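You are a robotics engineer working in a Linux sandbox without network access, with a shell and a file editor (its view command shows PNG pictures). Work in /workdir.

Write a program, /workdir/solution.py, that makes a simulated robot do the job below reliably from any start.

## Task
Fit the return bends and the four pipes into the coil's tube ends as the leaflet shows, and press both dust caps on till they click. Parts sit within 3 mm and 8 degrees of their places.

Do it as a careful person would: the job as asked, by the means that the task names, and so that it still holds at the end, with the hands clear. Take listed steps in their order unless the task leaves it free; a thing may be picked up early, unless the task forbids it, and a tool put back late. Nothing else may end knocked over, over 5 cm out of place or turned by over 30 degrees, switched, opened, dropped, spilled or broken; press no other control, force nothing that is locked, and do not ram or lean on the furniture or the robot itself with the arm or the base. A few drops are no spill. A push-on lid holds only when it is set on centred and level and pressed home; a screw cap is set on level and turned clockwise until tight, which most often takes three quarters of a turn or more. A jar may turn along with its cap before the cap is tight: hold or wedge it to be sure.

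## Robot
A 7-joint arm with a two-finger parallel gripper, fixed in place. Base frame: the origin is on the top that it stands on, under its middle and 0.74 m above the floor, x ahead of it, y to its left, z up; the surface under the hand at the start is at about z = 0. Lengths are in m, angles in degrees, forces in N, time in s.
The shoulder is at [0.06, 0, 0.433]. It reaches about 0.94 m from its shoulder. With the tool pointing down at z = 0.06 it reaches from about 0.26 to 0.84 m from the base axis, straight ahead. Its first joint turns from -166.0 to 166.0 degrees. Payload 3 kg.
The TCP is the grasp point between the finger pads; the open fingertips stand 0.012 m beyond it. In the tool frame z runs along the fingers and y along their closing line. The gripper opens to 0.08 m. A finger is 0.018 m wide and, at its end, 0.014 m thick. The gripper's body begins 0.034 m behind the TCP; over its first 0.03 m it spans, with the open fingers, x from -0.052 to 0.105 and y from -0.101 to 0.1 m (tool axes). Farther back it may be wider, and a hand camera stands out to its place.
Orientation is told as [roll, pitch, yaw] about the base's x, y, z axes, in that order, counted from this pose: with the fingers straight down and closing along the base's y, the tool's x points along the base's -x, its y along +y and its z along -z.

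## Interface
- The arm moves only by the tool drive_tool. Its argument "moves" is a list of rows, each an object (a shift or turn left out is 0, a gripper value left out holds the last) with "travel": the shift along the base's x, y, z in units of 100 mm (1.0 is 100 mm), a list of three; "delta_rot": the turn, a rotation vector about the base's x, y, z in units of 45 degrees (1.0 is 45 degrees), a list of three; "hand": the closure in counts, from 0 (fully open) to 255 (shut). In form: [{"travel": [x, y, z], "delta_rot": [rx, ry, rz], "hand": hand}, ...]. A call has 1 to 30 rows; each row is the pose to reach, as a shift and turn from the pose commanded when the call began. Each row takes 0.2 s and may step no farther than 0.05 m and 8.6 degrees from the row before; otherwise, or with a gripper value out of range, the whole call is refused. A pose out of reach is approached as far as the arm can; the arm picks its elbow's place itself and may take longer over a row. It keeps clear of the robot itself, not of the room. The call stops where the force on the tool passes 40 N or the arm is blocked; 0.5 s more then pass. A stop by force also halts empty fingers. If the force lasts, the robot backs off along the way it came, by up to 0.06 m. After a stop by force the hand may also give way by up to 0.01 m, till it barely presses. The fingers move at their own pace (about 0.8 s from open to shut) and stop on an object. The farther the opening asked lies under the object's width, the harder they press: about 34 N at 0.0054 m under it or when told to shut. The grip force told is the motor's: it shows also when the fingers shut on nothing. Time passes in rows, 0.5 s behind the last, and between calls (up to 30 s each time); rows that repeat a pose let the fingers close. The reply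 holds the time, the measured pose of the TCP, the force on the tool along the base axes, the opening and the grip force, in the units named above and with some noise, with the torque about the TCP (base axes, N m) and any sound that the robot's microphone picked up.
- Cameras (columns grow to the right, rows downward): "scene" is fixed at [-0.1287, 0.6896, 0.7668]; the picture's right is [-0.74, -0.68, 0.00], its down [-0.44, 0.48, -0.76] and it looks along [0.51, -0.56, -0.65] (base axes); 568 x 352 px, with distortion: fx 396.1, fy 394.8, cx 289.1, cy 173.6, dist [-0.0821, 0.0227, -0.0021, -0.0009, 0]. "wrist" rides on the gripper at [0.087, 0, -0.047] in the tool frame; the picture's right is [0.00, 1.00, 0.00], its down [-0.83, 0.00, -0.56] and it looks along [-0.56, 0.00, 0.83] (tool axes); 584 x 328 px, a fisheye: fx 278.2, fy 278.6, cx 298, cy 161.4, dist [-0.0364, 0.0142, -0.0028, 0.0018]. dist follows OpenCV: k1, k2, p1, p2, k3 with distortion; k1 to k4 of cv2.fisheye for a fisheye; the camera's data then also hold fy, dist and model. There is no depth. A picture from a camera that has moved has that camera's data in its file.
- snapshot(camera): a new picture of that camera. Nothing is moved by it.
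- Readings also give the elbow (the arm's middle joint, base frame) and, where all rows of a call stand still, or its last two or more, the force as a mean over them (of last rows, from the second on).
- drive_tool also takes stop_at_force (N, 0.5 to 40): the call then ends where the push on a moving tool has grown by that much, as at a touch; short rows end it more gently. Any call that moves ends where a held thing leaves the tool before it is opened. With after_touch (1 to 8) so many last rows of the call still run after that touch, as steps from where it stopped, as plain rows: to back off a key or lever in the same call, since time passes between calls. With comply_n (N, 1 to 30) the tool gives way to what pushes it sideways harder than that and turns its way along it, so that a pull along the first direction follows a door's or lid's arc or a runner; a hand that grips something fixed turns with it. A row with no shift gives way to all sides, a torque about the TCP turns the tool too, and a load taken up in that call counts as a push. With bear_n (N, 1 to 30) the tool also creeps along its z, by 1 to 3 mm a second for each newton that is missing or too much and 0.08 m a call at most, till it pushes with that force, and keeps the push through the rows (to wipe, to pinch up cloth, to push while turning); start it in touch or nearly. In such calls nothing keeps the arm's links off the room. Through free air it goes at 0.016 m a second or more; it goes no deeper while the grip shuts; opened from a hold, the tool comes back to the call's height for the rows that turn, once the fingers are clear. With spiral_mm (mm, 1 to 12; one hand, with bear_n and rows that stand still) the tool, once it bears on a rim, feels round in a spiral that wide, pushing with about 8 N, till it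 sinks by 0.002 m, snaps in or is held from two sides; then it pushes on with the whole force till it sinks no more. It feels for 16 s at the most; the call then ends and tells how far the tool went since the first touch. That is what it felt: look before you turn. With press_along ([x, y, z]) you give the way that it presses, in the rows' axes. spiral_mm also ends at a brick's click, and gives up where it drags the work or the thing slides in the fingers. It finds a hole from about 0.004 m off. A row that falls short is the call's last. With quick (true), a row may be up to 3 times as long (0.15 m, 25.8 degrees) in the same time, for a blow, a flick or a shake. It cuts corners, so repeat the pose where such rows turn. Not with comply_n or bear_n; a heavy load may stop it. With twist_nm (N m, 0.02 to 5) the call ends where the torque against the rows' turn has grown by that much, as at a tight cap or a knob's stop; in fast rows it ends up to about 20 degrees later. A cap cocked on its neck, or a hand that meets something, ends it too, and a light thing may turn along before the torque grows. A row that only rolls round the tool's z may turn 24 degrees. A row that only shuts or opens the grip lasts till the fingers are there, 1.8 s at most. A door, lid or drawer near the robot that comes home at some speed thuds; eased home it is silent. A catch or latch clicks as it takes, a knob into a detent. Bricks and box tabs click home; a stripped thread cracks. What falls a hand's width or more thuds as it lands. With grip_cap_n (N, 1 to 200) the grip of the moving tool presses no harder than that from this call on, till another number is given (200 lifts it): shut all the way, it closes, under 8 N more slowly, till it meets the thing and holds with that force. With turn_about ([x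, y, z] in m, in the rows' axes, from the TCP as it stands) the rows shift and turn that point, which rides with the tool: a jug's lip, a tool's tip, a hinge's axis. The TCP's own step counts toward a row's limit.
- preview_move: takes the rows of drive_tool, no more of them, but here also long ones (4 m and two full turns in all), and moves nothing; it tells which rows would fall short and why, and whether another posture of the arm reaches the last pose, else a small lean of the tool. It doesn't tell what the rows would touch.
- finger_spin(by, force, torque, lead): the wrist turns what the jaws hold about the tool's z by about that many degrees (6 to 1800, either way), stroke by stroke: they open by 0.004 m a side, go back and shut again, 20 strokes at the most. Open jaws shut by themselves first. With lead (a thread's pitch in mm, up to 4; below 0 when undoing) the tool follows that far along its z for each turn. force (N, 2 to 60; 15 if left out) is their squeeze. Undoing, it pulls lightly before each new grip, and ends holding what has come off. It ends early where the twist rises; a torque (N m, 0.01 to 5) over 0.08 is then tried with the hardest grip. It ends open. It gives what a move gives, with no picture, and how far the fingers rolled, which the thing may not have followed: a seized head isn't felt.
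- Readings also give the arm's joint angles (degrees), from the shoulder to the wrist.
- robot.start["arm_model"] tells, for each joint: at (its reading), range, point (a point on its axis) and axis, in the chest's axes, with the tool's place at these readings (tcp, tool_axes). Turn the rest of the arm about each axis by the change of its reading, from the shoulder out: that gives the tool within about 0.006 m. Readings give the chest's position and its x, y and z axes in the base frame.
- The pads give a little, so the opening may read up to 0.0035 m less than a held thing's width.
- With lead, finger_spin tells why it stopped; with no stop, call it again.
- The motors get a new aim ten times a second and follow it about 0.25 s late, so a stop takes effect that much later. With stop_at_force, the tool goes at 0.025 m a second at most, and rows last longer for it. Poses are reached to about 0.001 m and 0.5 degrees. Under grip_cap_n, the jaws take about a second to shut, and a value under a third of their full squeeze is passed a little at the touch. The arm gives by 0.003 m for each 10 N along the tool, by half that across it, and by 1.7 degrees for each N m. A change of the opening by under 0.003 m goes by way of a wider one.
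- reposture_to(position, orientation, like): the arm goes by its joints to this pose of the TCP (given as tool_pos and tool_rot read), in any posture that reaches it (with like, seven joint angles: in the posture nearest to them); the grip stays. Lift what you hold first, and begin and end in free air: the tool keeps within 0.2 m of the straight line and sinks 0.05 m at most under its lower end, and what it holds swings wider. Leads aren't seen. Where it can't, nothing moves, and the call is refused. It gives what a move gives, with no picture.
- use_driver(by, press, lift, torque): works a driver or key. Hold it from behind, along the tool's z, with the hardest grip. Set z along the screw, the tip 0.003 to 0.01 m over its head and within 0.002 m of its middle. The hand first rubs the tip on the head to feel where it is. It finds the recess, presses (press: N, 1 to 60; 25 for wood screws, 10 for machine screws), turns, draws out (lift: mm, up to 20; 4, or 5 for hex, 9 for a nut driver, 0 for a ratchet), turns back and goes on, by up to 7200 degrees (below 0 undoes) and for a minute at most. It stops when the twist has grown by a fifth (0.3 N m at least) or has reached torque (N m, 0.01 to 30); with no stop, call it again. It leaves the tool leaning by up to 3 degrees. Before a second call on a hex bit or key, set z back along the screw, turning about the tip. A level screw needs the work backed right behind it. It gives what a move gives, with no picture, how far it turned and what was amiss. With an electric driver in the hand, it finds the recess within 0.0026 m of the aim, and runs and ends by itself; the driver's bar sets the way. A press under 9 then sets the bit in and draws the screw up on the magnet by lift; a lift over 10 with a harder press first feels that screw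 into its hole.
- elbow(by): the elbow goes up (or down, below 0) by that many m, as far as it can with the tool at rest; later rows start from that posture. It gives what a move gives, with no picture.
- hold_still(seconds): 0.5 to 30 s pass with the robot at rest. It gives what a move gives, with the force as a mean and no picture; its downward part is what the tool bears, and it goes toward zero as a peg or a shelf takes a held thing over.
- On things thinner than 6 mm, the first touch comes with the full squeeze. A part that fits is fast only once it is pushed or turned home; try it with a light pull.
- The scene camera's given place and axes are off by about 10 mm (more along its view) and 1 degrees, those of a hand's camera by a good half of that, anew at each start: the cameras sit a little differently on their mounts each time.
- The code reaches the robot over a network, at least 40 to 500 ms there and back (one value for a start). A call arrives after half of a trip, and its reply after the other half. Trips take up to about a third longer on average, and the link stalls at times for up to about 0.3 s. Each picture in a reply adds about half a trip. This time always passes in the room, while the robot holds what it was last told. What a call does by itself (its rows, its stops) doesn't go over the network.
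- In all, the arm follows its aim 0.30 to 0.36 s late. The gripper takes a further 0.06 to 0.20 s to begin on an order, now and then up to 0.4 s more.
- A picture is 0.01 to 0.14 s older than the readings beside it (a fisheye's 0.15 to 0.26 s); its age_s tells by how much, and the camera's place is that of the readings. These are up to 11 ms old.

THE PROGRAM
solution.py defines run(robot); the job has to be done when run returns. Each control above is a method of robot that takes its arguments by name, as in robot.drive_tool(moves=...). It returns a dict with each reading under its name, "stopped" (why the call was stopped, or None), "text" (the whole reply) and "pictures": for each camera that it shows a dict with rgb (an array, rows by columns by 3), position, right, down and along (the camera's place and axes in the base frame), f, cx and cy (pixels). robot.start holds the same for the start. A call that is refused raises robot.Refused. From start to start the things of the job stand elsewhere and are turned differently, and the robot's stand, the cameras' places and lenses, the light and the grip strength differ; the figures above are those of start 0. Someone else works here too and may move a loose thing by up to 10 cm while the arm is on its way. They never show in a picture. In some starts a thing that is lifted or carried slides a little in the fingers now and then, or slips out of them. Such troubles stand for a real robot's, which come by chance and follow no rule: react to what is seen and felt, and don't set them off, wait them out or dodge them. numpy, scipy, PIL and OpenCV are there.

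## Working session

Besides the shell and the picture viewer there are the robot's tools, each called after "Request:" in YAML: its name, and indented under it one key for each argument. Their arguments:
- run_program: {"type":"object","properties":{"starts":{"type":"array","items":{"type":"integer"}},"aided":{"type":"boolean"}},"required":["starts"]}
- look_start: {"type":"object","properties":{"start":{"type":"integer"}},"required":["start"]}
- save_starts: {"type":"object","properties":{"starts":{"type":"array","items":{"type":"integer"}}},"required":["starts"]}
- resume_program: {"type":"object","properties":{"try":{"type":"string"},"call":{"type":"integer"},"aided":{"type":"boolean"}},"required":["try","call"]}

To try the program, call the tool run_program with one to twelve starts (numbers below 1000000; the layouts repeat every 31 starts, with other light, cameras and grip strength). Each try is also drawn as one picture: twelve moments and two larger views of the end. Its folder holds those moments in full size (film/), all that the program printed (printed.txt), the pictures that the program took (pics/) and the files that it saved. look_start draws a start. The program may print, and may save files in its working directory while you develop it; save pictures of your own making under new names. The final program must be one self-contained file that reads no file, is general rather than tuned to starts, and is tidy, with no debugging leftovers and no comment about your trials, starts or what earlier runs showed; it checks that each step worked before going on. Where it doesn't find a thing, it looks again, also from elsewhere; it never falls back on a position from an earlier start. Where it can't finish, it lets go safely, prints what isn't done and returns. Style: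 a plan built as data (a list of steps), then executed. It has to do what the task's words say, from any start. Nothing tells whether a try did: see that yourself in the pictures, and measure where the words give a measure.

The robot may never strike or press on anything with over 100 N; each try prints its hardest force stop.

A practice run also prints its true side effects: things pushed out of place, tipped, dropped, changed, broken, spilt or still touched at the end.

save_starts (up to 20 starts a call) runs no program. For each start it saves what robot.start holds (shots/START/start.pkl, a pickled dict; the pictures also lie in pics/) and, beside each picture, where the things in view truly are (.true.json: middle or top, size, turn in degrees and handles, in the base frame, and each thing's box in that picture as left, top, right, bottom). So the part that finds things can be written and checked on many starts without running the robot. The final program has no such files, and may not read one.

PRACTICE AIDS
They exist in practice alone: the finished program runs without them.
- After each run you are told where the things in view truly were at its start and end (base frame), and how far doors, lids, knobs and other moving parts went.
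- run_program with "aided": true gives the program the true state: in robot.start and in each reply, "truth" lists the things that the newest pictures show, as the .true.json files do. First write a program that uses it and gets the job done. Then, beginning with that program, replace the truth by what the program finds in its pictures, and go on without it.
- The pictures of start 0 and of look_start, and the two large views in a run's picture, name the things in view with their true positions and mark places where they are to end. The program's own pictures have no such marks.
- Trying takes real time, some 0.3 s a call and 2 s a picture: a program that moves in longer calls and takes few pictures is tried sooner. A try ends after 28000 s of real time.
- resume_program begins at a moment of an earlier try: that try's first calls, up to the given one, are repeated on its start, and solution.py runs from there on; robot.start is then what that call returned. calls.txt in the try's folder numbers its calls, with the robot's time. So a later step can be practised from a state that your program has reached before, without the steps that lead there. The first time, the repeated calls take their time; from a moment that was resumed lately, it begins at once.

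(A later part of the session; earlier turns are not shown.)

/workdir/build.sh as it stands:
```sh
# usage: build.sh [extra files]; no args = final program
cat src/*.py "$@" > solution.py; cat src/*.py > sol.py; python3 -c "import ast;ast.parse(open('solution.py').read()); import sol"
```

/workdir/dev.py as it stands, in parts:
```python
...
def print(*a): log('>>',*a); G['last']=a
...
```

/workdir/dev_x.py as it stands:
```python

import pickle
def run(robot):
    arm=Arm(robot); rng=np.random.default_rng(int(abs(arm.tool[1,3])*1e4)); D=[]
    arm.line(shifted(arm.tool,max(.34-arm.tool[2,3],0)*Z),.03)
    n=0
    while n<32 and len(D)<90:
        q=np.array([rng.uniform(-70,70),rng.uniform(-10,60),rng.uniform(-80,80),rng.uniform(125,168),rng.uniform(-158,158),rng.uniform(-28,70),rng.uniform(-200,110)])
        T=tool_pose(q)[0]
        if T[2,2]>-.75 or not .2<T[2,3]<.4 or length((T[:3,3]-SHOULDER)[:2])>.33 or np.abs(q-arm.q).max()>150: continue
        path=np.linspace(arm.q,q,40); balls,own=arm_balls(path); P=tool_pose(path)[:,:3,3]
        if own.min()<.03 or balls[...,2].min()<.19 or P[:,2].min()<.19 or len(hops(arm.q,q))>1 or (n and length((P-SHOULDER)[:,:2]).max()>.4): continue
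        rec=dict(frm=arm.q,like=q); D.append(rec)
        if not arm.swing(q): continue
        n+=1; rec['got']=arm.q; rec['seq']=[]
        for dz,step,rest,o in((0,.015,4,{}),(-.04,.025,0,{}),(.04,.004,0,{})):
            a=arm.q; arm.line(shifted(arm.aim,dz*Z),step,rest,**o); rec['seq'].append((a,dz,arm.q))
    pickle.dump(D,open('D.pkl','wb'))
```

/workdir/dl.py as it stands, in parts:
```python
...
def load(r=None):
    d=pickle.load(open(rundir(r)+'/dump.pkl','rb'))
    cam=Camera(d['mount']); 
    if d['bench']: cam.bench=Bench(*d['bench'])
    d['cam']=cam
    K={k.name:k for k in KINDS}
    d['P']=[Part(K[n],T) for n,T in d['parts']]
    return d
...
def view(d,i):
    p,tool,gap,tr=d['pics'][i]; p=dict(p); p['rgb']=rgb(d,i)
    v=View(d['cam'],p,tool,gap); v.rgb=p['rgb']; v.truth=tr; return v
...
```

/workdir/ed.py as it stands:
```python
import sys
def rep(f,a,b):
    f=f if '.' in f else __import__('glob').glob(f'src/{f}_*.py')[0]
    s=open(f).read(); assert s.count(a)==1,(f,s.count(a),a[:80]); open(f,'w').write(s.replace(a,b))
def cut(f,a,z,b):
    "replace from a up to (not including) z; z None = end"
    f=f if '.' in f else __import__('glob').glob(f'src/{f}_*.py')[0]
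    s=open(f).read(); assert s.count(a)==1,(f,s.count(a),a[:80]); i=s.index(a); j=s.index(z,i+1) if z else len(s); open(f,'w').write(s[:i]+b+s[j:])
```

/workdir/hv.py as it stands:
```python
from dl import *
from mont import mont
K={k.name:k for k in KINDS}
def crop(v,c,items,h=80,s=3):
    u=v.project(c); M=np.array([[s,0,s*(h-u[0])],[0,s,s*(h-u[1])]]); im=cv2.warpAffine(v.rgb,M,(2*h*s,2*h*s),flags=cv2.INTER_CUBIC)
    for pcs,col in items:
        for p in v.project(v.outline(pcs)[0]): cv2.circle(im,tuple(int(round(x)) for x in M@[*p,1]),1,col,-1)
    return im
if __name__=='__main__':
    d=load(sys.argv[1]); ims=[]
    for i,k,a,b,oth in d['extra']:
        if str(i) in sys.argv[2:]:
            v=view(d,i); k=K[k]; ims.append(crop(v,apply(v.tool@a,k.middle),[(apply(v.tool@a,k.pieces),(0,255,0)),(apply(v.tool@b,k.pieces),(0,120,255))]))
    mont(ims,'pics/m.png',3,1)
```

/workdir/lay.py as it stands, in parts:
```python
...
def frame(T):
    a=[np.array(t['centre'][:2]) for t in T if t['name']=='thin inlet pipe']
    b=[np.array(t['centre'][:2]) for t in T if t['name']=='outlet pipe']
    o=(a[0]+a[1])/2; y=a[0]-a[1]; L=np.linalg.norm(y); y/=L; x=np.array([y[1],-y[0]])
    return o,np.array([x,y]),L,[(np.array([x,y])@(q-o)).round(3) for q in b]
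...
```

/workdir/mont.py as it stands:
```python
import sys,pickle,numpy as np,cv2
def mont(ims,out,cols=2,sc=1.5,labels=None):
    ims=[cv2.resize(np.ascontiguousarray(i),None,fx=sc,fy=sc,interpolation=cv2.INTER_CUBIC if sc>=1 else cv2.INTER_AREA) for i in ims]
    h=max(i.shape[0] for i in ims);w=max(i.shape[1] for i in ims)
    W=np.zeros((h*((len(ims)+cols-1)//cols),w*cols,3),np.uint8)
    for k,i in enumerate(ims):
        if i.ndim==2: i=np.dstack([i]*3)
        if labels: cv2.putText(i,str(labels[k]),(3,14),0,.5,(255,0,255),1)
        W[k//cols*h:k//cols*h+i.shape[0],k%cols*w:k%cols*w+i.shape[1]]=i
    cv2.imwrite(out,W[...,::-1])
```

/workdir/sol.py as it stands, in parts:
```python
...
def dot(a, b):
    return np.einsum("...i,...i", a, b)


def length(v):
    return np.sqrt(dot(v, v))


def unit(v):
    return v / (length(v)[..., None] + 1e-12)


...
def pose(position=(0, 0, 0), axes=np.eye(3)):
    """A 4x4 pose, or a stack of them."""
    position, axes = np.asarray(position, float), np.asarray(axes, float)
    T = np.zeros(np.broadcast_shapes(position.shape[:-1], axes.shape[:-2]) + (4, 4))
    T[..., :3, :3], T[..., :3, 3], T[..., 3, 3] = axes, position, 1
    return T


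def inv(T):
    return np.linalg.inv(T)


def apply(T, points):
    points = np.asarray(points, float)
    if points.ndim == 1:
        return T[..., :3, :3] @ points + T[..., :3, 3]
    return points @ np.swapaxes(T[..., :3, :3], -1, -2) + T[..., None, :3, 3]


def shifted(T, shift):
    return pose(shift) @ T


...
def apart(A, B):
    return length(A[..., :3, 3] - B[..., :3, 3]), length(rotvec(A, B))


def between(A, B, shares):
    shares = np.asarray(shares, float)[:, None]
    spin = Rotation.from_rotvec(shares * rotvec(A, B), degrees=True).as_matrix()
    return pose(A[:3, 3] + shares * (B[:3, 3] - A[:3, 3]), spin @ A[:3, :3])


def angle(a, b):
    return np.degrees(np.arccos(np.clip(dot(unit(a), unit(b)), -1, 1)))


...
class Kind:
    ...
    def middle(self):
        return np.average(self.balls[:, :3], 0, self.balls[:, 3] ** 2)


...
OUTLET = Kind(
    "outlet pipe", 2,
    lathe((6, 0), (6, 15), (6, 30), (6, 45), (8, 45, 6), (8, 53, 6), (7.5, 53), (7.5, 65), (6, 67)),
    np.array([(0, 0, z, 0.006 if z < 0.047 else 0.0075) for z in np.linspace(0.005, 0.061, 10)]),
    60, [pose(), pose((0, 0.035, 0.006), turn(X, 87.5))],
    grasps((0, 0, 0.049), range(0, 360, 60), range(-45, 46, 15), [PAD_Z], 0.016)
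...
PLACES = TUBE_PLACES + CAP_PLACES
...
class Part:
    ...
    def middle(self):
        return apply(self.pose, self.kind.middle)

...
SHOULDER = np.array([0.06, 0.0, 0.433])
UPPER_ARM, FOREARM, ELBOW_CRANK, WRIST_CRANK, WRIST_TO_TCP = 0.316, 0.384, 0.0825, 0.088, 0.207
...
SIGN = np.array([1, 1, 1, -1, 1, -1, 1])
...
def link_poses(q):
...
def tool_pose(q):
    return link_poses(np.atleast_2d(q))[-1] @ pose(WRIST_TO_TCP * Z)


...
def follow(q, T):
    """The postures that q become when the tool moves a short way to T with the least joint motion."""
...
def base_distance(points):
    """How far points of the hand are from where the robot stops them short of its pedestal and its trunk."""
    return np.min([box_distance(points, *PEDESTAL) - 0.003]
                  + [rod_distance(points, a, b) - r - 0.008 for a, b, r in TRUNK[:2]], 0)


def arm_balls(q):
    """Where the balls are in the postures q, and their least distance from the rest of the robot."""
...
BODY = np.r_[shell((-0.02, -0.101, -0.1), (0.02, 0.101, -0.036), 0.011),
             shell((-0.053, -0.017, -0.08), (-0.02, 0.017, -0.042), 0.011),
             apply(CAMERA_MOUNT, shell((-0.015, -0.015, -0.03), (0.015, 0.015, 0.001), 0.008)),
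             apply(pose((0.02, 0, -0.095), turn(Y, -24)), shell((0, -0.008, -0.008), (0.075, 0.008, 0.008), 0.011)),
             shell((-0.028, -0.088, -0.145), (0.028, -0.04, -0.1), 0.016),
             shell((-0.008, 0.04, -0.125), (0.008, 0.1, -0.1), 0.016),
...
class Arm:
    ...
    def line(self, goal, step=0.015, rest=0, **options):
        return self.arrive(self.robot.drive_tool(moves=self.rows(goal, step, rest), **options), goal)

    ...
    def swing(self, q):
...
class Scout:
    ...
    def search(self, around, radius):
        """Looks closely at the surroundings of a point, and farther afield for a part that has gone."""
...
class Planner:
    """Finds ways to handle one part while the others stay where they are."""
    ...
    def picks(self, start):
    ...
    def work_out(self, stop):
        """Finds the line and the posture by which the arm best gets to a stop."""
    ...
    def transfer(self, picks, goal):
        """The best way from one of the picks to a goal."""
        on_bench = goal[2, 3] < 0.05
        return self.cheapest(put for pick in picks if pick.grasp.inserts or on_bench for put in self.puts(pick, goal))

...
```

```bash
cd /workdir && cat > t9.py <<'E'
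from dl import *
D=sum([pickle.load(open(f,'rb')) for f in glob.glob('runs/017*/D.pkl')],[])
def null(q):
    links=np.stack(link_poses(q[None]),1); tool=links[:,-1]@pose(WRIST_TO_TCP*Z); axes=links[:,:,:3,2]*SIGN[:,None]
    J=np.concatenate([np.cross(axes,tool[:,None,:3,3]-links[:,:,:3,3]),axes],2)[0].T
    return np.linalg.svd(J)[2][-1]
def elbow(q): return link_poses(q[None])[3][0,:3,3]
print(len(D),sum('got' in r for r in D))
for r in D:
    if 'got' not in r: print('REF',r['frm'].round(),r['like'].round())
for r in D[:44]:
    if 'got' in r:
        n=null(r['like']); n*=np.sign(elbow(r['like']+n)[2]-elbow(r['like'])[2])
        o=[]
        for a,dz,b in r['seq']:
            p=a[None]
            for T in between(tool_pose(a)[0],tool_pose(b)[0],[.25,.5,.75,1]): p=follow(p,T)[0]
            o.append(round(float(dot(b-p[0],n))))
        print(r['like'].round().astype(int),'n',(n*10).round().astype(int),'got %.0f/%.0f'%(dot(r['got']-r['like'],n),length(r['got']-r['like'])),o)
E
python3 t9.py | tr -s ' ' | sed 's/\. / /g'
```

```text
64 64
[-68 1 -37 144 4 70 30] n [-7 0 7 0 0 0 0] got 6/6 [0, -7, 0]
[ 5 -5 -23 160 10 41 66] n [-7 0 7 0 1 0 -1] got 3/3 [0, 0, 1]
[ 40 8 -10 159 128 -24 16] n [-7 0 7 0 -2 -1 2] got 9/9 [0, -7, -1]
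[-56 -9 11 160 31 64 58] n [ 7 0 -7 0 -1 -1 1] got 4/4 [0, 0, 1]
[ 6 -5 25 157 -2 62 88] n [ 7 0 -7 0 -1 0 1] got -8/8 [0, 0, 1]
[ 37 7 29 152 29 54 -43] n [ 7 0 -7 0 1 0 -1] got -8/8 [0, 6, 0]
[ 40 16 73 153 10 55 77] n [ 5 -4 -4 0 5 1 -4] got 3/3 [0, 0, 0]
[ 10 -9 12 157 -15 65 57] n [ 7 0 -7 0 -1 0 1] got -2/2 [0, 0, 0]
[-54 -5 -27 167 92 33 29] n [-7 0 7 0 0 1 0] got -2/2 [0, 0, 0]
[ 0 -9 -28 160 137 -1 60] n [-5 0 6 1 -3 1 5] got 2/2 [0, 0, 0]
[ 51 -10 -19 163 13 36 -49] n [-7 0 7 0 2 0 -2] got 5/5 [0, 1, 1]
[ -17 -6 18 165 -20 30 -193] n [ 7 0 -7 0 -2 0 1] got 3/3 [0, 1, 1]
[-42 -3 17 164 108 -17 -98] n [ 7 0 -7 0 -1 0 1] got 13/13 [0, -146, -1]
[ 50 1 28 164 115 -9 -173] n [-7 0 7 0 -1 0 1] got 81/81 [0, 0, -12]
[ 66 6 44 150 -22 58 -123] n [ 7 -1 -7 0 1 0 -1] got -2/2 [0, 0, 0]
[ 28 8 73 153 2 52 -105] n [ 6 -3 -5 0 4 0 -3] got -1/1 [0, 0, 0]
[ 52 -5 49 159 22 59 -170] n [ 7 1 -7 0 -1 0 1] got 0/0 [0, 0, 1]
[ 44 -6 40 166 57 25 -197] n [ 7 1 -7 0 -1 -1 1] got 4/4 [0, 0, 0]
[ 18 -5 11 163 21 38 -83] n [ 7 0 -7 0 -1 0 1] got -9/9 [0, 0, 0]
[ 59 2 41 156 1 62 -25] n [ 7 0 -7 0 0 0 0] got -1/1 [0, 0, 0]
[ 40 -6 -3 163 18 59 66] n [-7 0 7 0 1 0 -1] got 6/6 [0, 0, 0]
[-49 -8 -8 163 18 38 -78] n [-7 0 7 0 2 0 -1] got -6/6 [0, 0, 0]
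[-21 -6 -47 161 10 44 5] n [-7 1 7 0 2 0 -1] got 2/2 [0, 0, 1]
[ 37 -5 -26 162 -27 39 -6] n [-7 0 7 0 1 0 -1] got 4/4 [0, 0, 1]
[ 25 12 -76 154 -10 57 -7] n [-5 -4 4 0 -5 1 4] got 3/3 [0, 0, -1]
[ 13 -8 11 159 -17 61 -21] n [ 7 0 -7 0 -1 0 1] got 3/3 [0, 0, 0]
[ -22 0 20 164 -124 -11 65] n [-7 0 7 0 0 0 0] got -27/28 [0, 48, -1]
[ -49 -2 -22 165 -121 -5 -48] n [ 6 0 -7 1 2 0 -3] got -22/24 [0, -32, 2]
[-48 -7 39 164 13 45 4] n [ 7 1 -7 0 -2 0 1] got 2/2 [0, 1, 1]
[ -7 9 47 152 134 -17 -6] n [ 5 -1 -6 -1 4 0 -5] got -1/2 [0, -3, -104]
[-32 -8 1 164 150 -1 -15] n [-4 0 6 1 -4 0 6] got 3/3 [0, -1, -3]
[ -7 -7 -43 168 86 -8 68] n [-5 1 6 -1 5 1 -4] got 2/5 [0, -5, 0]
[ 37 1 -15 156 4 54 -23] n [-7 0 7 0 0 0 0] got -3/3 [0, 0, 1]
[-46 -3 52 167 103 -4 -60] n [-7 -1 7 0 -1 1 2] got -12/12 [0, -31, 0]
[ 23 9 16 162 103 -26 -40] n [ 7 0 -7 0 1 1 -1] got 1/1 [0, 0, -1]
[-27 -7 -44 167 97 10 23] n [-7 1 7 0 0 1 0] got 4/4 [0, 0, 0]
[-42 2 1 157 45 51 -1] n [-7 0 7 0 0 0 0] got -24/24 [0, 0, 0]
[ -19 -8 -22 163 135 -5 -101] n [-4 0 5 1 -5 1 6] got -6/6 [0, -1, -2]
[ 10 7 63 156 132 -17 -88] n [ 5 -1 -6 -1 4 0 -4] got 2/2 [0, 33, 13]
[ -70 1 61 164 101 -11 -151] n [-7 0 7 0 -1 0 1] got -35/35 [0, -91, -1]
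[ -5 1 -6 151 153 -17 -28] n [-7 0 7 0 0 0 0] got -56/56 [0, 4, 3]
[ 41 10 -49 163 117 -21 53] n [-6 -2 6 1 -4 -1 4] got 2/2 [0, -2, -1]
[ 44 52 -66 163 131 13 20] n [-3 -4 0 -1 4 -3 -7] got -1/2 [0, 0, 0]
[-40 -8 -72 156 153 -26 -92] n [-4 2 2 -1 5 1 -6] got -7/7 [0, -2, -17]
```

```bash
cd /workdir && cat > t9.py <<'E'
from dl import *
import re
def stats(a,q):
    path=np.linspace(a,q,41); T=tool_pose(path); P=T[:,:3,3]; balls,own=arm_balls(path)
    up=T[:,2,:3]
    return np.array([own.min()*1e3,1e3*(min(P[0,2],P[-1,2])-P[:,2].min()),1e3*length(P-np.linspace(P[0],P[-1],41)).max(),1e3*P[:,2].min(),angle(up,up[0]).max(),angle(up[-1],up[0]),np.minimum(angle(up,up[0]),angle(up,up[-1])).max(),apart(T,between(T[0],T[-1],np.linspace(0,1,41)))[1].max()]).round().astype(int)
if __name__=='__main__':
  for f in sorted(glob.glob('runs/01[0-6]*/log.txt')):
    last=None
    for l in open(f):
        if 'REFUSED' in l:
            try: q,a=[np.array(x.split(),float) for x in re.findall(r'\[(.*?)\]',l)]
            except: continue
            if last is None or length(q-last)>15: print(f[5:-8],l.split()[1],stats(a,q))
            last=q
  D=sum([pickle.load(open(f,'rb')) for f in glob.glob('runs/017*/D.pkl')],[])
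  S=np.array([stats(r['frm'],r['like']) for r in D]); print(S.min(0),S.max(0))
E
python3 t9.py
```

```text
016_start10 c201 [ 53   1 124 164  15  15  12  19]
016_start10 c242 [ 49   0  83 128  20   2  20  21]
016_start10 c395 [ 58   0 106  96  16  16  10 180]
016_start10 c602 [ 47   9  89 194  19  19   9  10]
016_start15 c409 [69  0 87 93 33 33 17 13]
016_start15 c412 [ 51   0  34 246  30  30  16   4]
016_start15 c416 [ 39   0 115 243  49  47  30  20]
016_start15 c591 [ 58   0 110 208  15  15  13  18]
016_start17 c97 [ 41   1  82 155  57  57  29   6]
016_start17 c98 [ 39  22  36 161  46  46  23   7]
016_start17 c99 [ 39  18  33 182  46  46  24   8]
016_start17 c101 [ 57   0  68 251  32  32  16   6]
016_start17 c573 [ 46   0  60 184  30  30  15   9]
016_start4 c461 [ 49   0  71 191  30  30  17  11]
016_start4 c501 [ 59   0  74 110  14  14   8   5]
016_start9 c131 [41  4 58 74 11 11  8 13]
016_start9 c616 [ 60   0 110 210  17  10  17  19]
[ 34   0   2 190   5   5   3   1] [106  18 128 258  71  71  43 180]
```

```bash
cd /workdir && sed -n 459,463p runs/016_start4/calls.txt; python3 - <<'E'
from ed import *
rep('dev_x.py',"    arm.line(shifted(arm.tool,max","""    goal=np.array([66,9,-23,156,149,-22,-47.])
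    for _ in range(5):
        for s in (1,.8,.6,.4,.2,.1):
            q=arm.q+s*(goal-arm.q); rec=dict(frm=arm.q,like=q); D.append(rec)
            if arm.swing(q): rec['got']=arm.q; break
        if s==1: break
    arm.line(shifted(arm.tool,0*max""")
cut('dev_x.py',"        for dz,step","    pickle.dump","        rec['sq']=arm.squeeze\n")
rep('dev_x.py',"balls[...,2].min()<.19 or P[:,2].min()<.19","balls[8:,:,2].min()<.19 or P[8:,2].min()<.19")
E
sh build.sh dev_x.py
```

```text
459 817.2 s drive_tool
460 820.4 s drive_tool
461 823.3 s reposture_to
462 825.6 s drive_tool
463 827.8 s drive_tool
```

Request:
resume_program:
  try: "016_start4"
  call: 461

```text
start 4: the program ran to its end; ended at 944 s after 66 calls; force stops 0; side effects: rb inlet0 is still touched; picture: runs/018_start4/film.png
truly, at the start (base frame, m): thin inlet pipe middle [0.35, 0.63, 0.044], turned -90.0 degrees; outlet pipe middle [0.4, 0.63, 0.039], turned -90.0 degrees; thin inlet pipe middle [0.35, -0.13, 0.044], turned -90.0 degrees; outlet pipe middle [0.4, -0.13, 0.039], turned -90.0 degrees; return bend middle [0.354, 0.492, 0.006], turned -30.0 degrees; return bend middle [0.43, 0.045, 0.022], turned 150.0 degrees; return bend middle [0.442, 0.311, 0.022], turned -174.0 degrees; return bend middle [0.204, -0.134, 0.022], turned 78.0 degrees; return bend middle [0.423, 0.393, 0.022], turned -79.0 degrees; return bend middle [0.405, 0.093, 0.022], turned 152.0 degrees; return bend middle [0.469, 0.62, 0.022], turned 138.0 degrees; return bend middle [0.344, -0.215, 0.022], turned 168.0 degrees; return bend middle [0.469, 0.691, 0.022], turned 74.0 degrees; return bend middle [0.404, 0.212, 0.022], turned 100.0 degrees; dust cap middle [0.432, 0.448, 0.008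], turned -35.0 degrees; dust cap middle [0.376, 0.03, 0.008], turned -10.0 degrees
truly, at the end (base frame, m): thin inlet pipe middle [0.293, 0.071, 0.218], turned -148.0 degrees; outlet pipe middle [0.314, 0.067, 0.095], turned -150.0 degrees; thin inlet pipe middle [0.35, -0.13, 0.044], turned -90.0 degrees; return bend middle [0.3, 0.234, 0.084], turned 150.0 degrees; return bend middle [0.286, 0.131, 0.084], turned 90.0 degrees; return bend middle [0.314, 0.369, 0.084], turned -89.0 degrees; return bend middle [0.314, 0.179, 0.084], turned -90.0 degrees; return bend middle [0.286, 0.321, 0.084], turned 90.0 degrees; return bend middle [0.314, 0.115, 0.084], turned -90.0 degrees; return bend middle [0.286, 0.194, 0.084], turned 90.0 degrees; dust cap middle [0.376, 0.03, 0.008], turned -10.0 degrees; leaflet middle [0.592, 0.03, 0.133], turned -89.0 degrees
```

```bash
cd /workdir && cat > t8.py <<'E'
from t9 import *
D=pickle.load(open(sorted(glob.glob('runs/*/D.pkl'))[-1],'rb'))
for r in D: print('ok ' if 'got' in r else 'REF',r['frm'].round().astype(int),r['like'].round().astype(int),stats(r['frm'],r['like']),r.get('sq',''))
E
python3 t8.py | tr -s ' ' | head -50
```

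```text
REF [ 72 31 -18 122 72 9 29] [ 66 9 -23 156 149 -22 -47] [ 49 0 71 191 30 30 17 11] 
REF [ 72 31 -18 122 72 9 29] [ 67 13 -22 149 134 -16 -32] [ 54 0 46 191 22 22 12 7] 
REF [ 72 31 -18 122 72 9 29] [ 68 18 -21 142 118 -10 -17] [ 60 0 25 191 15 15 8 4] 
ok [ 72 31 -18 122 72 9 29] [ 70 22 -20 135 103 -3 -1] [ 65 0 11 191 9 9 5 2] 
REF [ 69 22 -19 135 103 -3 -2] [ 66 9 -23 156 149 -22 -47] [ 49 1 28 197 25 25 13 4] 
ok [ 69 22 -19 135 103 -3 -2] [ 67 12 -22 152 140 -18 -38] [ 52 1 18 197 19 19 10 3] 
ok [ 64 11 -19 152 138 -19 -35] [ 66 9 -23 156 149 -22 -47] [ 49 0 2 199 6 6 3 0] 
ok [ 57 8 -14 156 146 -23 -43] [-17 -10 -2 161 129 -7 -50] [ 48 0 40 202 23 23 12 5] 17.9
REF [-19 -10 0 162 127 -7 -47] [ -63 -10 -6 167 108 -6 -151] [ 62 0 34 238 40 40 23 5] 
ok [-19 -10 0 162 127 -7 -47] [ 2 -6 -42 164 149 -2 -125] [ 32 0 4 204 14 14 7 1] 18.4
ok [ -3 -6 -36 164 146 -2 -121] [-33 -8 49 159 133 -8 7] [ 37 0 30 204 27 27 14 2] 17.9
ok [-33 -8 50 160 132 -8 9] [ -7 -6 68 161 143 -24 -36] [ 47 1 19 241 30 30 15 1] 17.9
ok [ 0 -4 62 162 140 -25 -32] [-61 1 20 163 148 -24 91] [ 46 0 81 217 27 27 15 180] 18.3
ok [-48 0 7 163 148 -24 90] [ -1 8 -21 146 147 -26 105] [ 45 0 10 217 13 13 6 1] 18.3
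ok [ -2 8 -20 146 146 -26 106] [-49 -6 4 156 133 -22 16] [ 45 0 8 238 24 24 12 3] 18.0
ok [-43 -6 -2 156 131 -22 18] [ 43 29 -57 148 149 -25 14] [ 47 24 48 211 24 24 15 11] 17.7
REF [ 42 28 -55 149 145 -25 18] [ 61 -3 -33 162 114 -16 -55] [ 46 12 27 219 28 28 15 10] 
ok [ 42 28 -55 149 145 -25 18] [ -1 -2 -49 159 149 -22 101] [ 46 3 14 224 42 42 23 4] 18.3
ok [ 1 -2 -52 159 149 -22 100] [-56 35 -72 165 118 9 58] [ 43 10 93 193 26 26 14 7] 17.9
ok [-56 36 -73 165 117 10 59] [ 28 24 -55 156 148 -25 81] [ 46 0 115 203 13 13 7 3] 17.6
REF [ 28 23 -54 156 147 -25 82] [-26 -8 -64 163 24 35 -2] [ 46 4 89 199 19 14 12 10] 
ok [ 28 23 -54 156 147 -25 82] [ 29 9 -37 155 136 -24 2] [ 46 6 8 218 33 33 18 5] 18.1
REF [ 24 8 -31 156 134 -25 4] [ 37 1 -16 158 138 -10 -91] [ 46 0 15 211 11 11 5 6] 
ok [ 24 8 -31 156 134 -25 4] [-28 25 -53 160 150 -27 -98] [ 45 10 71 215 50 50 27 11] 18.1
ok [-29 24 -52 160 148 -27 -96] [ -2 35 -74 165 119 3 -43] [ 38 2 17 220 34 34 17 5] 17.5
ok [ -1 36 -74 166 117 5 -40] [ 65 1 -66 161 110 -9 -61] [ 46 13 95 205 16 16 9 1] 18.8
ok [ 61 2 -62 160 113 -8 -65] [ 51 7 -35 162 116 -16 -5] [ 54 0 3 206 6 6 3 1] 18.0
ok [ 49 6 -32 163 116 -16 -4] [-47 -8 61 166 136 -26 -30] [ 45 0 15 206 10 10 5 5] 18.1
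ok [-46 -8 59 166 135 -26 -29] [ 20 -2 76 154 155 -8 -34] [ 45 2 109 225 32 32 16 5] 18.4
ok [ 18 -2 77 153 158 -8 -37] [ 51 4 25 163 99 -14 -33] [ 56 0 11 208 26 26 13 1] 18.4
REF [ 49 4 27 163 99 -15 -33] [ -11 -5 72 157 12 53 -115] [ 55 2 94 206 21 21 11 9] 
REF [ 49 4 27 163 99 -15 -33] [-22 -9 11 165 52 41 87] [ 55 4 67 203 45 45 32 8] 
REF [ 49 4 27 163 99 -15 -33] [ 21 -5 77 166 105 -16 -158] [ 54 0 10 207 37 37 22 4] 
REF [ 49 4 27 163 99 -15 -33] [ -1 -5 4 161 147 -4 50] [ 55 0 35 207 38 38 24 180] 
REF [ 49 4 27 163 99 -15 -33] [ 64 -10 25 152 141 -26 -19] [ 45 0 18 207 21 21 12 4] 
ok [ 49 4 27 163 99 -15 -33] [ -27 5 32 161 117 -22 -132] [ 49 0 65 207 27 27 15 7] 17.6
REF [ -24 5 29 160 118 -22 -133] [ 58 -6 -18 166 122 -19 0] [ 49 0 18 214 34 34 22 7] 
REF [ -24 5 29 160 118 -22 -133] [ -7 -9 46 163 137 -16 -24] [ 49 0 14 214 36 36 22 5] 
ok [ -24 5 29 160 118 -22 -133] [ 44 -3 27 167 97 -2 -180] [ 49 0 69 207 2 2 1 1] 18.1
REF [ 42 -3 29 166 99 -2 -182] [ 43 -2 3 151 157 -28 -184] [ 44 0 33 207 4 4 3 5] 
ok [ 42 -3 29 166 99 -2 -182] [ 31 -7 -27 164 109 -6 -153] [ 63 0 53 207 14 14 7 1] 18.0
ok [ 32 -7 -28 163 112 -6 -156] [ -10 -9 66 163 150 -24 -122] [ 43 0 33 231 4 4 2 2] 18.1
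ok [ -10 -9 66 163 150 -24 -123] [ -4 -7 21 157 151 -21 -57] [ 43 0 13 245 29 29 16 1] 18.1
REF [ -7 -7 24 157 151 -21 -58] [ -2 4 21 166 113 -20 -102] [ 50 0 8 206 28 28 16 2] 
REF [ -7 -7 24 157 151 -21 -58] [ 63 -8 -58 161 146 -17 75] [ 43 0 9 220 26 26 18 4] 
ok [ -7 -7 24 157 151 -21 -58] [ 25 3 -1 154 149 -7 -37] [ 50 0 4 205 16 16 8 1] 18.3
REF [ 24 3 1 155 144 -7 -31] [ 5 -8 -76 165 102 -18 -77] [ 53 0 129 205 27 27 15 9] 
REF [ 24 3 1 155 144 -7 -31] [ -35 -5 17 167 22 19 -153] [ 62 0 65 201 29 22 20 179] 
REF [ 24 3 1 155 144 -7 -31] [-15 8 66 160 136 -24 71] [ 47 9 11 197 10 9 5 4] 
REF [ 24 3 1 155 144 -7 -31] [ 60 -6 8 162 136 -19 -124] [ 52 0 12 205 32 32 18 2] 
```

```bash
cd /workdir && cat > t8.py <<'E'
from t9 import *
D=pickle.load(open(sorted(glob.glob('runs/*/D.pkl'))[-1],'rb'))
def feats(a,q):
    path=np.linspace(a,q,41); T=tool_pose(path); P=T[:,:3,3]; F={}
    for k in range(7): F['dq%d'%(k+1)]=q[k]-a[k]; F['adq%d'%(k+1)]=abs(q[k]-a[k]); F['q%d'%(k+1)]=q[k]
    for n,v in zip('own sag dev z ex end mid rdev'.split(),stats(a,q)): F[n]=v
    tilt=angle(T[:,:3,2],-Z); F.update(t0=tilt[0],t1=tilt[-1],dt=tilt[-1]-tilt[0],over=tilt.max()-max(tilt[0],tilt[-1]),under=min(tilt[0],tilt[-1])-tilt.min(),dz=P[-1,2]-P[0,2],dist=length(P[-1]-P[0]),rot=apart(T[0],T[-1])[1],z1=P[-1,2],r1=length((P[-1]-SHOULDER)[:2]))
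    for n,v in zip('xyz',unit(apply(inv(T[0]),P[4]))): F['i'+n]=v; F['ai'+n]=abs(v)
    pipe=apply(T[0],np.outer(np.linspace(-.032,.044,12),Z))
    H=apply(T,BODY); F['hit']=length(H[:,:,None]-pipe).min()
    foot=apply(T,.044*Z); F['foot']=base_distance(foot).min()
    return F
Fs=[feats(r['frm'],r['like']) for r in D]; y=np.array(['got' in r for r in D]); print(len(y),y.sum()); R=[]
for k in Fs[0]:
    v=np.array([f[k] for f in Fs]); R.append(max((max(((v>t)==y).mean(),((v<=t)==y).mean()),k,round(float(t),3)) for t in v))
print(sorted(R)[::-1][:6])
E
python3 t8.py
```

```text
65 35
[(np.float64(0.7846153846153846), 'rdev', 3.0), (np.float64(0.7538461538461538), 'adq5', 38.14), (np.float64(0.7230769230769231), 'mid', 17.0), (np.float64(0.7230769230769231), 'dq7', -45.3), (np.float64(0.6923076923076923), 'rot', 79.418), (np.float64(0.6923076923076923), 'ex', 27.0)]
```

```bash
cd /workdir && python3 - <<'E'
from ed import *
rep('t8.py',"    return F\n","""    for n,u in (('up',T[:,2,:3]),('tz',T[:,:3,2])):
        arc=unit(np.linspace(u[0],u[-1],41)); F[n+'sync']=angle(u,arc).max(); F[n+'arc']=angle(u[:,None],arc).min(1).max(); F[n+'ell']=(angle(u,u[0])+angle(u,u[-1])).max()-angle(u[0],u[-1]); F[n+'min']=np.minimum(angle(u,u[0]),angle(u,u[-1])).max(); F[n+'max']=np.maximum(angle(u,u[0]),angle(u,u[-1])).max()-angle(u[0],u[-1]); F[n+'0']=angle(u,u[0]).max()-angle(u[0],u[-1]); F[n+'e']=angle(u[0],u[-1])
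    F['tsync']=np.abs(tilt-np.linspace(tilt[0],tilt[-1],41)).max()
    return F
""")
open('t8.py','a').write("k=sorted(R)[-1][1]; print(sorted(round(float(f[k]),1) for f,o in zip(Fs,y) if o)[-12:],sorted(round(float(f[k]),1) for f,o in zip(Fs,y) if not o)[:14])\n")
E
python3 t8.py
```

```text
65 35
[(np.float64(0.8), 'upsync', 5.038), (np.float64(0.8), 'upell', 1.756), (np.float64(0.7846153846153846), 'rdev', 3.0), (np.float64(0.7692307692307693), 'uparc', 4.974), (np.float64(0.7538461538461538), 'tsync', 2.189), (np.float64(0.7538461538461538), 'adq5', 38.14)]
[4.5, 4.6, 5.0, 5.0, 6.4, 6.6, 6.9, 6.9, 7.5, 9.6, 11.6, 11.9] [3.6, 3.6, 3.9, 4.1, 4.9, 5.4, 6.2, 6.2, 6.3, 6.7, 7.3, 8.0, 8.4, 8.5]
```

```bash
cd /workdir && grep -h "joint 7\|joint 5 7\|!posture" runs/016*/log.txt | sed 's/\[.row.*degrees).\]//' | tr -d ',' | tr -s ' ' | cut -c1-130 | head -30; python3 -c "
import pickle
s=pickle.load(open('shots/0/start.pkl','rb')); print([j['range'] for j in s['arm_model']['joints']])"; grep -A8 "c108 p25 ==" runs/016_start22/log.txt | cut -c1-170
```

```text
 92 c56 p16 !posture [ 52. 27. 27. 126. 15. 0. -168.] [50.3 27.4 27.5 126.5 7.1 0.0 -161.1]
 776 c442 p62 . drive_tool [0.6 0.2 0.1] [-91.8 52.3 71.3 157.6 -90.1 48.3 -208.7]
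 778 c443 p62 . drive_tool [0.2 -0.2 0.0] [-93.1 54.9 72.8 157.7 -90.6 51.6 -208.8]
 795 c449 p63 . drive_tool [0.3 -0.4 -0.4] [-90.6 49.5 70.6 157.7 -88.9 45.7 -208.8]
 797 c450 p63 . drive_tool [0.6 0.2 -0.1] [-91.1 49.9 71.6 157.8 -88.7 46.8 -208.8]
 814 c453 p63 . drive_tool [0.3 0.5 0.2] [-92.5 50.3 72.7 158.3 -89.0 47.2 -208.9]
 206 c123 p27 . drive_tool [-0.3 0.2 -0.3] [41.0 74.4 -74.3 132.7 88.9 68.0 118.4]
 221 c130 p28 . drive_tool [0.3 -0.9 -0.3] [40.4 73.0 -73.6 132.6 87.8 66.7 118.5]
1036 c679 p124 !posture [ 9. 44. -29. 111. 3. -10. -168.] [9.2 43.5 -30.1 110.5 -6.8 -9.3 -159.4]
1162 c780 p156 !posture [ -42. -1. -48. 166. -2. -5. -155.] [-47.1 -0.9 -45.7 165.9 -12.7 -4.5 -146.7]
 362 c232 p39 . drive_tool [0.0 0.0 -0.2] [-23.0 74.7 76.9 133.4 -87.4 70.2 -208.8]
 377 c240 p40 . drive_tool [-0.2 0.2 0.1] [-23.1 74.7 76.7 133.4 -87.5 70.1 -208.6]
1443 c1057 p242 !posture [ 91. 62. -32. 76. 1. 3. -168.] [89.1 61.0 -30.7 76.2 -7.4 2.9 -161.6]
1649 c1247 p296 !posture [ 100. 59. -33. 89. -25. -9. -123.] [99.1 59.4 -33.9 87.8 -35.6 -9.0 -112.6]
 33 c21 p6 !posture [ 15. 16. 39. 159. 9. -8. -65.] [17.0 15.6 35.4 159.4 -0.3 -7.9 -57.1]
 203 c102 p23 !posture [-110. 30. 10. 147. -14. -13. -61.] [-108.1 30.0 7.0 145.9 -22.9 -12.7 -53.7]
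 274 c146 p29 !posture [-149. 35. 36. 154. -4. -11. -123.] [-146.7 34.3 30.9 153.4 -21.1 -11.1 -108.4]
 514 c290 p46 . drive_tool [-0.6 -0.9 -0.1] [56.0 45.1 -70.5 159.6 88.7 41.8 118.6]
 515 c291 p46 . drive_tool [0.3 -0.4 0.5] [57.5 46.8 -71.9 159.7 88.5 43.8 119.1]
 176 c108 p25 == bend across the rows 1  [0.142 0.13  0.023] t0 cost 1.0 0.4 0.4 w12 [ 0.  0. 40.] tilt0 
 201 c121 p27   hand m0.73/0.73  ERR [-0.3 -0.1 -0.5] yaw -1 tilt 0/0
 206 c123 p27   . drive_tool  ['row 15 (row 15: joint 7 at its end (1 is at the shoulder); short by 0.001 m and 5.0 degrees)']  [-0.3, 0.2, -0.3] [41.0, 74.4, -74.3, 132.
 216 c128 p28   hand m0.76/0.76  ERR [0.3 0.2 0.3] yaw 0 tilt 0/0
 221 c130 p28   . drive_tool  ['row 15 (row 15: joint 7 at its end (1 is at the shoulder); short by 0.001 m and 5.0 degrees)']  [0.3, -0.9, -0.3] [40.4, 73.0, -73.6, 132.
 223 c131 p28 >> the return bend does not go down all the way
 237 c135 p29   hand m0.60/0.71  ERR [ 0.8 -0.3 -0.8] yaw -0 tilt 0/1
 280 c167 p35 == bend across the rows 1  [ 0.118 -0.468  0.023] t0 cost 1.0 1.2 0.2 w12 [ 0.  0. 40.] tilt0 
 301 c183 p37   hand m0.64/0.70  ERR [-0.3  0.1  0.2] yaw -0 tilt 0/1Traceback (most recent call last):
  File "<string>", line 3, in <module>
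    s=pickle.load(open('shots/0/start.pkl','rb')); print([j['range'] for j in s['arm_model']['joints']])
                                                                              ~~~~~~~~~~~~~~^^^^^^^^^^
KeyError: 'joints'
```

```bash
cd /workdir && python3 - <<'E'
from ed import *
cut('hv.py',"if __name__",None,'''if __name__=='__main__':
    ims=[]
    for arg in sys.argv[1:]:
      r,*ii=arg.split(','); d=load(r)
      for i,k,a,b,*_ in d['extra']:
        if str(i+1) in ii:
            v=view(d,i); k=K[k]; ims.append(crop(v,apply(v.tool@a,k.middle),[(apply(v.tool@a,k.pieces),(0,255,0)),(apply(v.tool@b,k.pieces),(0,120,255))][:1+(a is not b)]))
    mont(ims,'pics/m.png',3,1)
''')
E
python3 hv.py 16_18,25,29 16_17,50 16_10,76 16_15,92 16_9,22
```

```text
(no output)
```

View /workdir/pics/m.png

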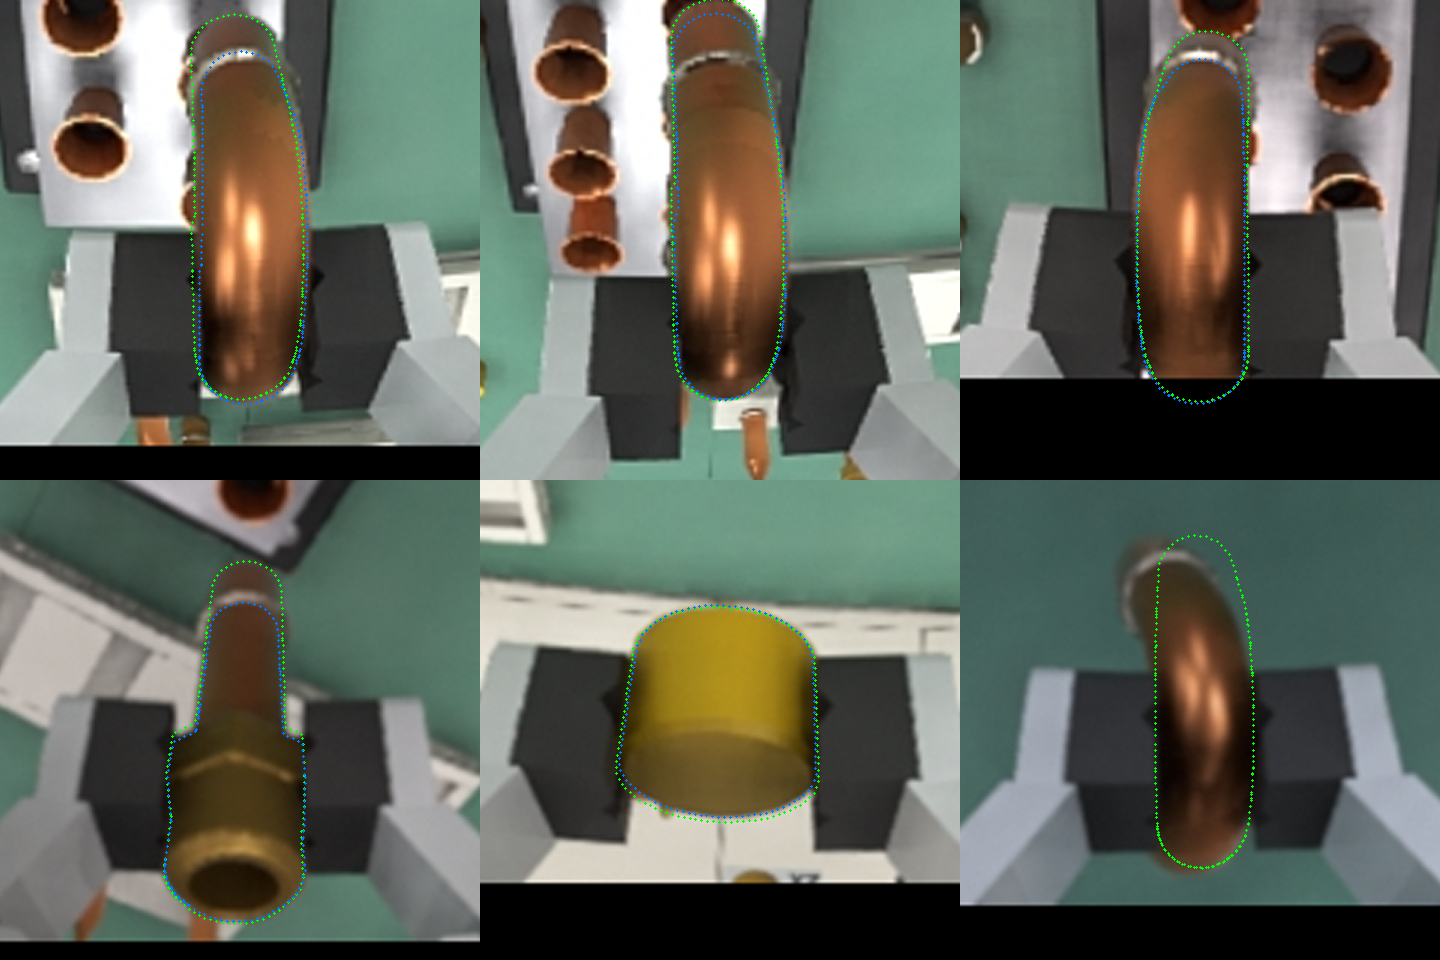

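```bash
cd /workdir && python3 - <<'E'
import glob,re,numpy as np
for f in sorted(glob.glob('runs/01[46]*/log.txt')):
    o=[];first=False
    for l in open(f):
        if '==' in l: first=True; w=re.search(r' w(\d+)',l)[1]
        if 'left the tool' in l: o.append('SLIP')
        m=re.search(r'hand.*ERR \[(.*?)\] yaw (\S+) tilt (\d+)/(\d+)',l)
        if m and first:
            first=False; e=np.array(m[1].split(),float)
            if 'MOVED' not in l and (np.linalg.norm(e)>1.6 or abs(int(m[3])-int(m[4]))>2): o.append(f'w{w}:{np.hypot(*e[:2]):.1f},{e[2]:.1f},{int(m[4])-int(m[3])}')
    print(f[5:-8],*o)
E
sed -n '/c356 p54/,+1p' runs/016_start9/log.txt | cut -c1-150; cat > t8.py <<'E'
from dl import *
d=load('16_22'); b=d['cam'].bench; near=np.array([0,0,0,130,0,50,0.]); rng=np.random.default_rng(0)
p=[p for p in d['P'] if p.kind is OUTLET and p.middle[0]>.7][0]; print(p.pose[:3])
pl=Planner(b,OUTLET,[o for o in d['P'] if o is not p],near,[],rng); pk=list(pl.picks(p.pose))
for t in pk: pl.work_out(t.stops[0])
ok=[t for t in pk if np.isfinite(t.cost)]; print(len(pk),[(round(t.cost,1),t.stops[0].tool[:3,2].round(2),t.stops[0].tool[:3,0].round(2)) for t in ok])
print(pl.transfer(ok,b.frame@PLACES[11].pose).cost)
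E
python3 t8.py
```

```text
014_start0 w12:1.8,1.3,1 w44:1.6,0.2,0 SLIP w12:0.8,1.3,4 w44:0.3,1.9,0
014_start16 w12:3.5,0.6,1 SLIP w12:0.7,2.2,1 w12:1.7,-1.2,2
014_start20 w12:3.6,-0.6,4 w12:0.6,-1.9,1
014_start3
016_start10
016_start15
016_start17 SLIP
016_start18 w16:1.6,0.9,1
016_start22 SLIP SLIP
016_start26 w12:0.3,-0.4,3
016_start4
016_start9 w12:3.2,-0.4,12 w44:0.7,-0.4,6 w12:1.8,0.0,1
 624 c356 p54   hand m0.68/0.71  ERR [-0.3 -0.6 -0.4] yaw 1 tilt 0/6
 635 c364 p54   . drive_tool stopped in row 7: TOUCH; the commanded pose now lies on the row's line, as far along as the tool got []  [-0.1, -0.2, -0.
[[-0.0001  1.      0.      0.83  ]
 [-1.     -0.0001  0.     -0.3999]
 [ 0.      0.      1.      0.0063]]
77 []
inf
```

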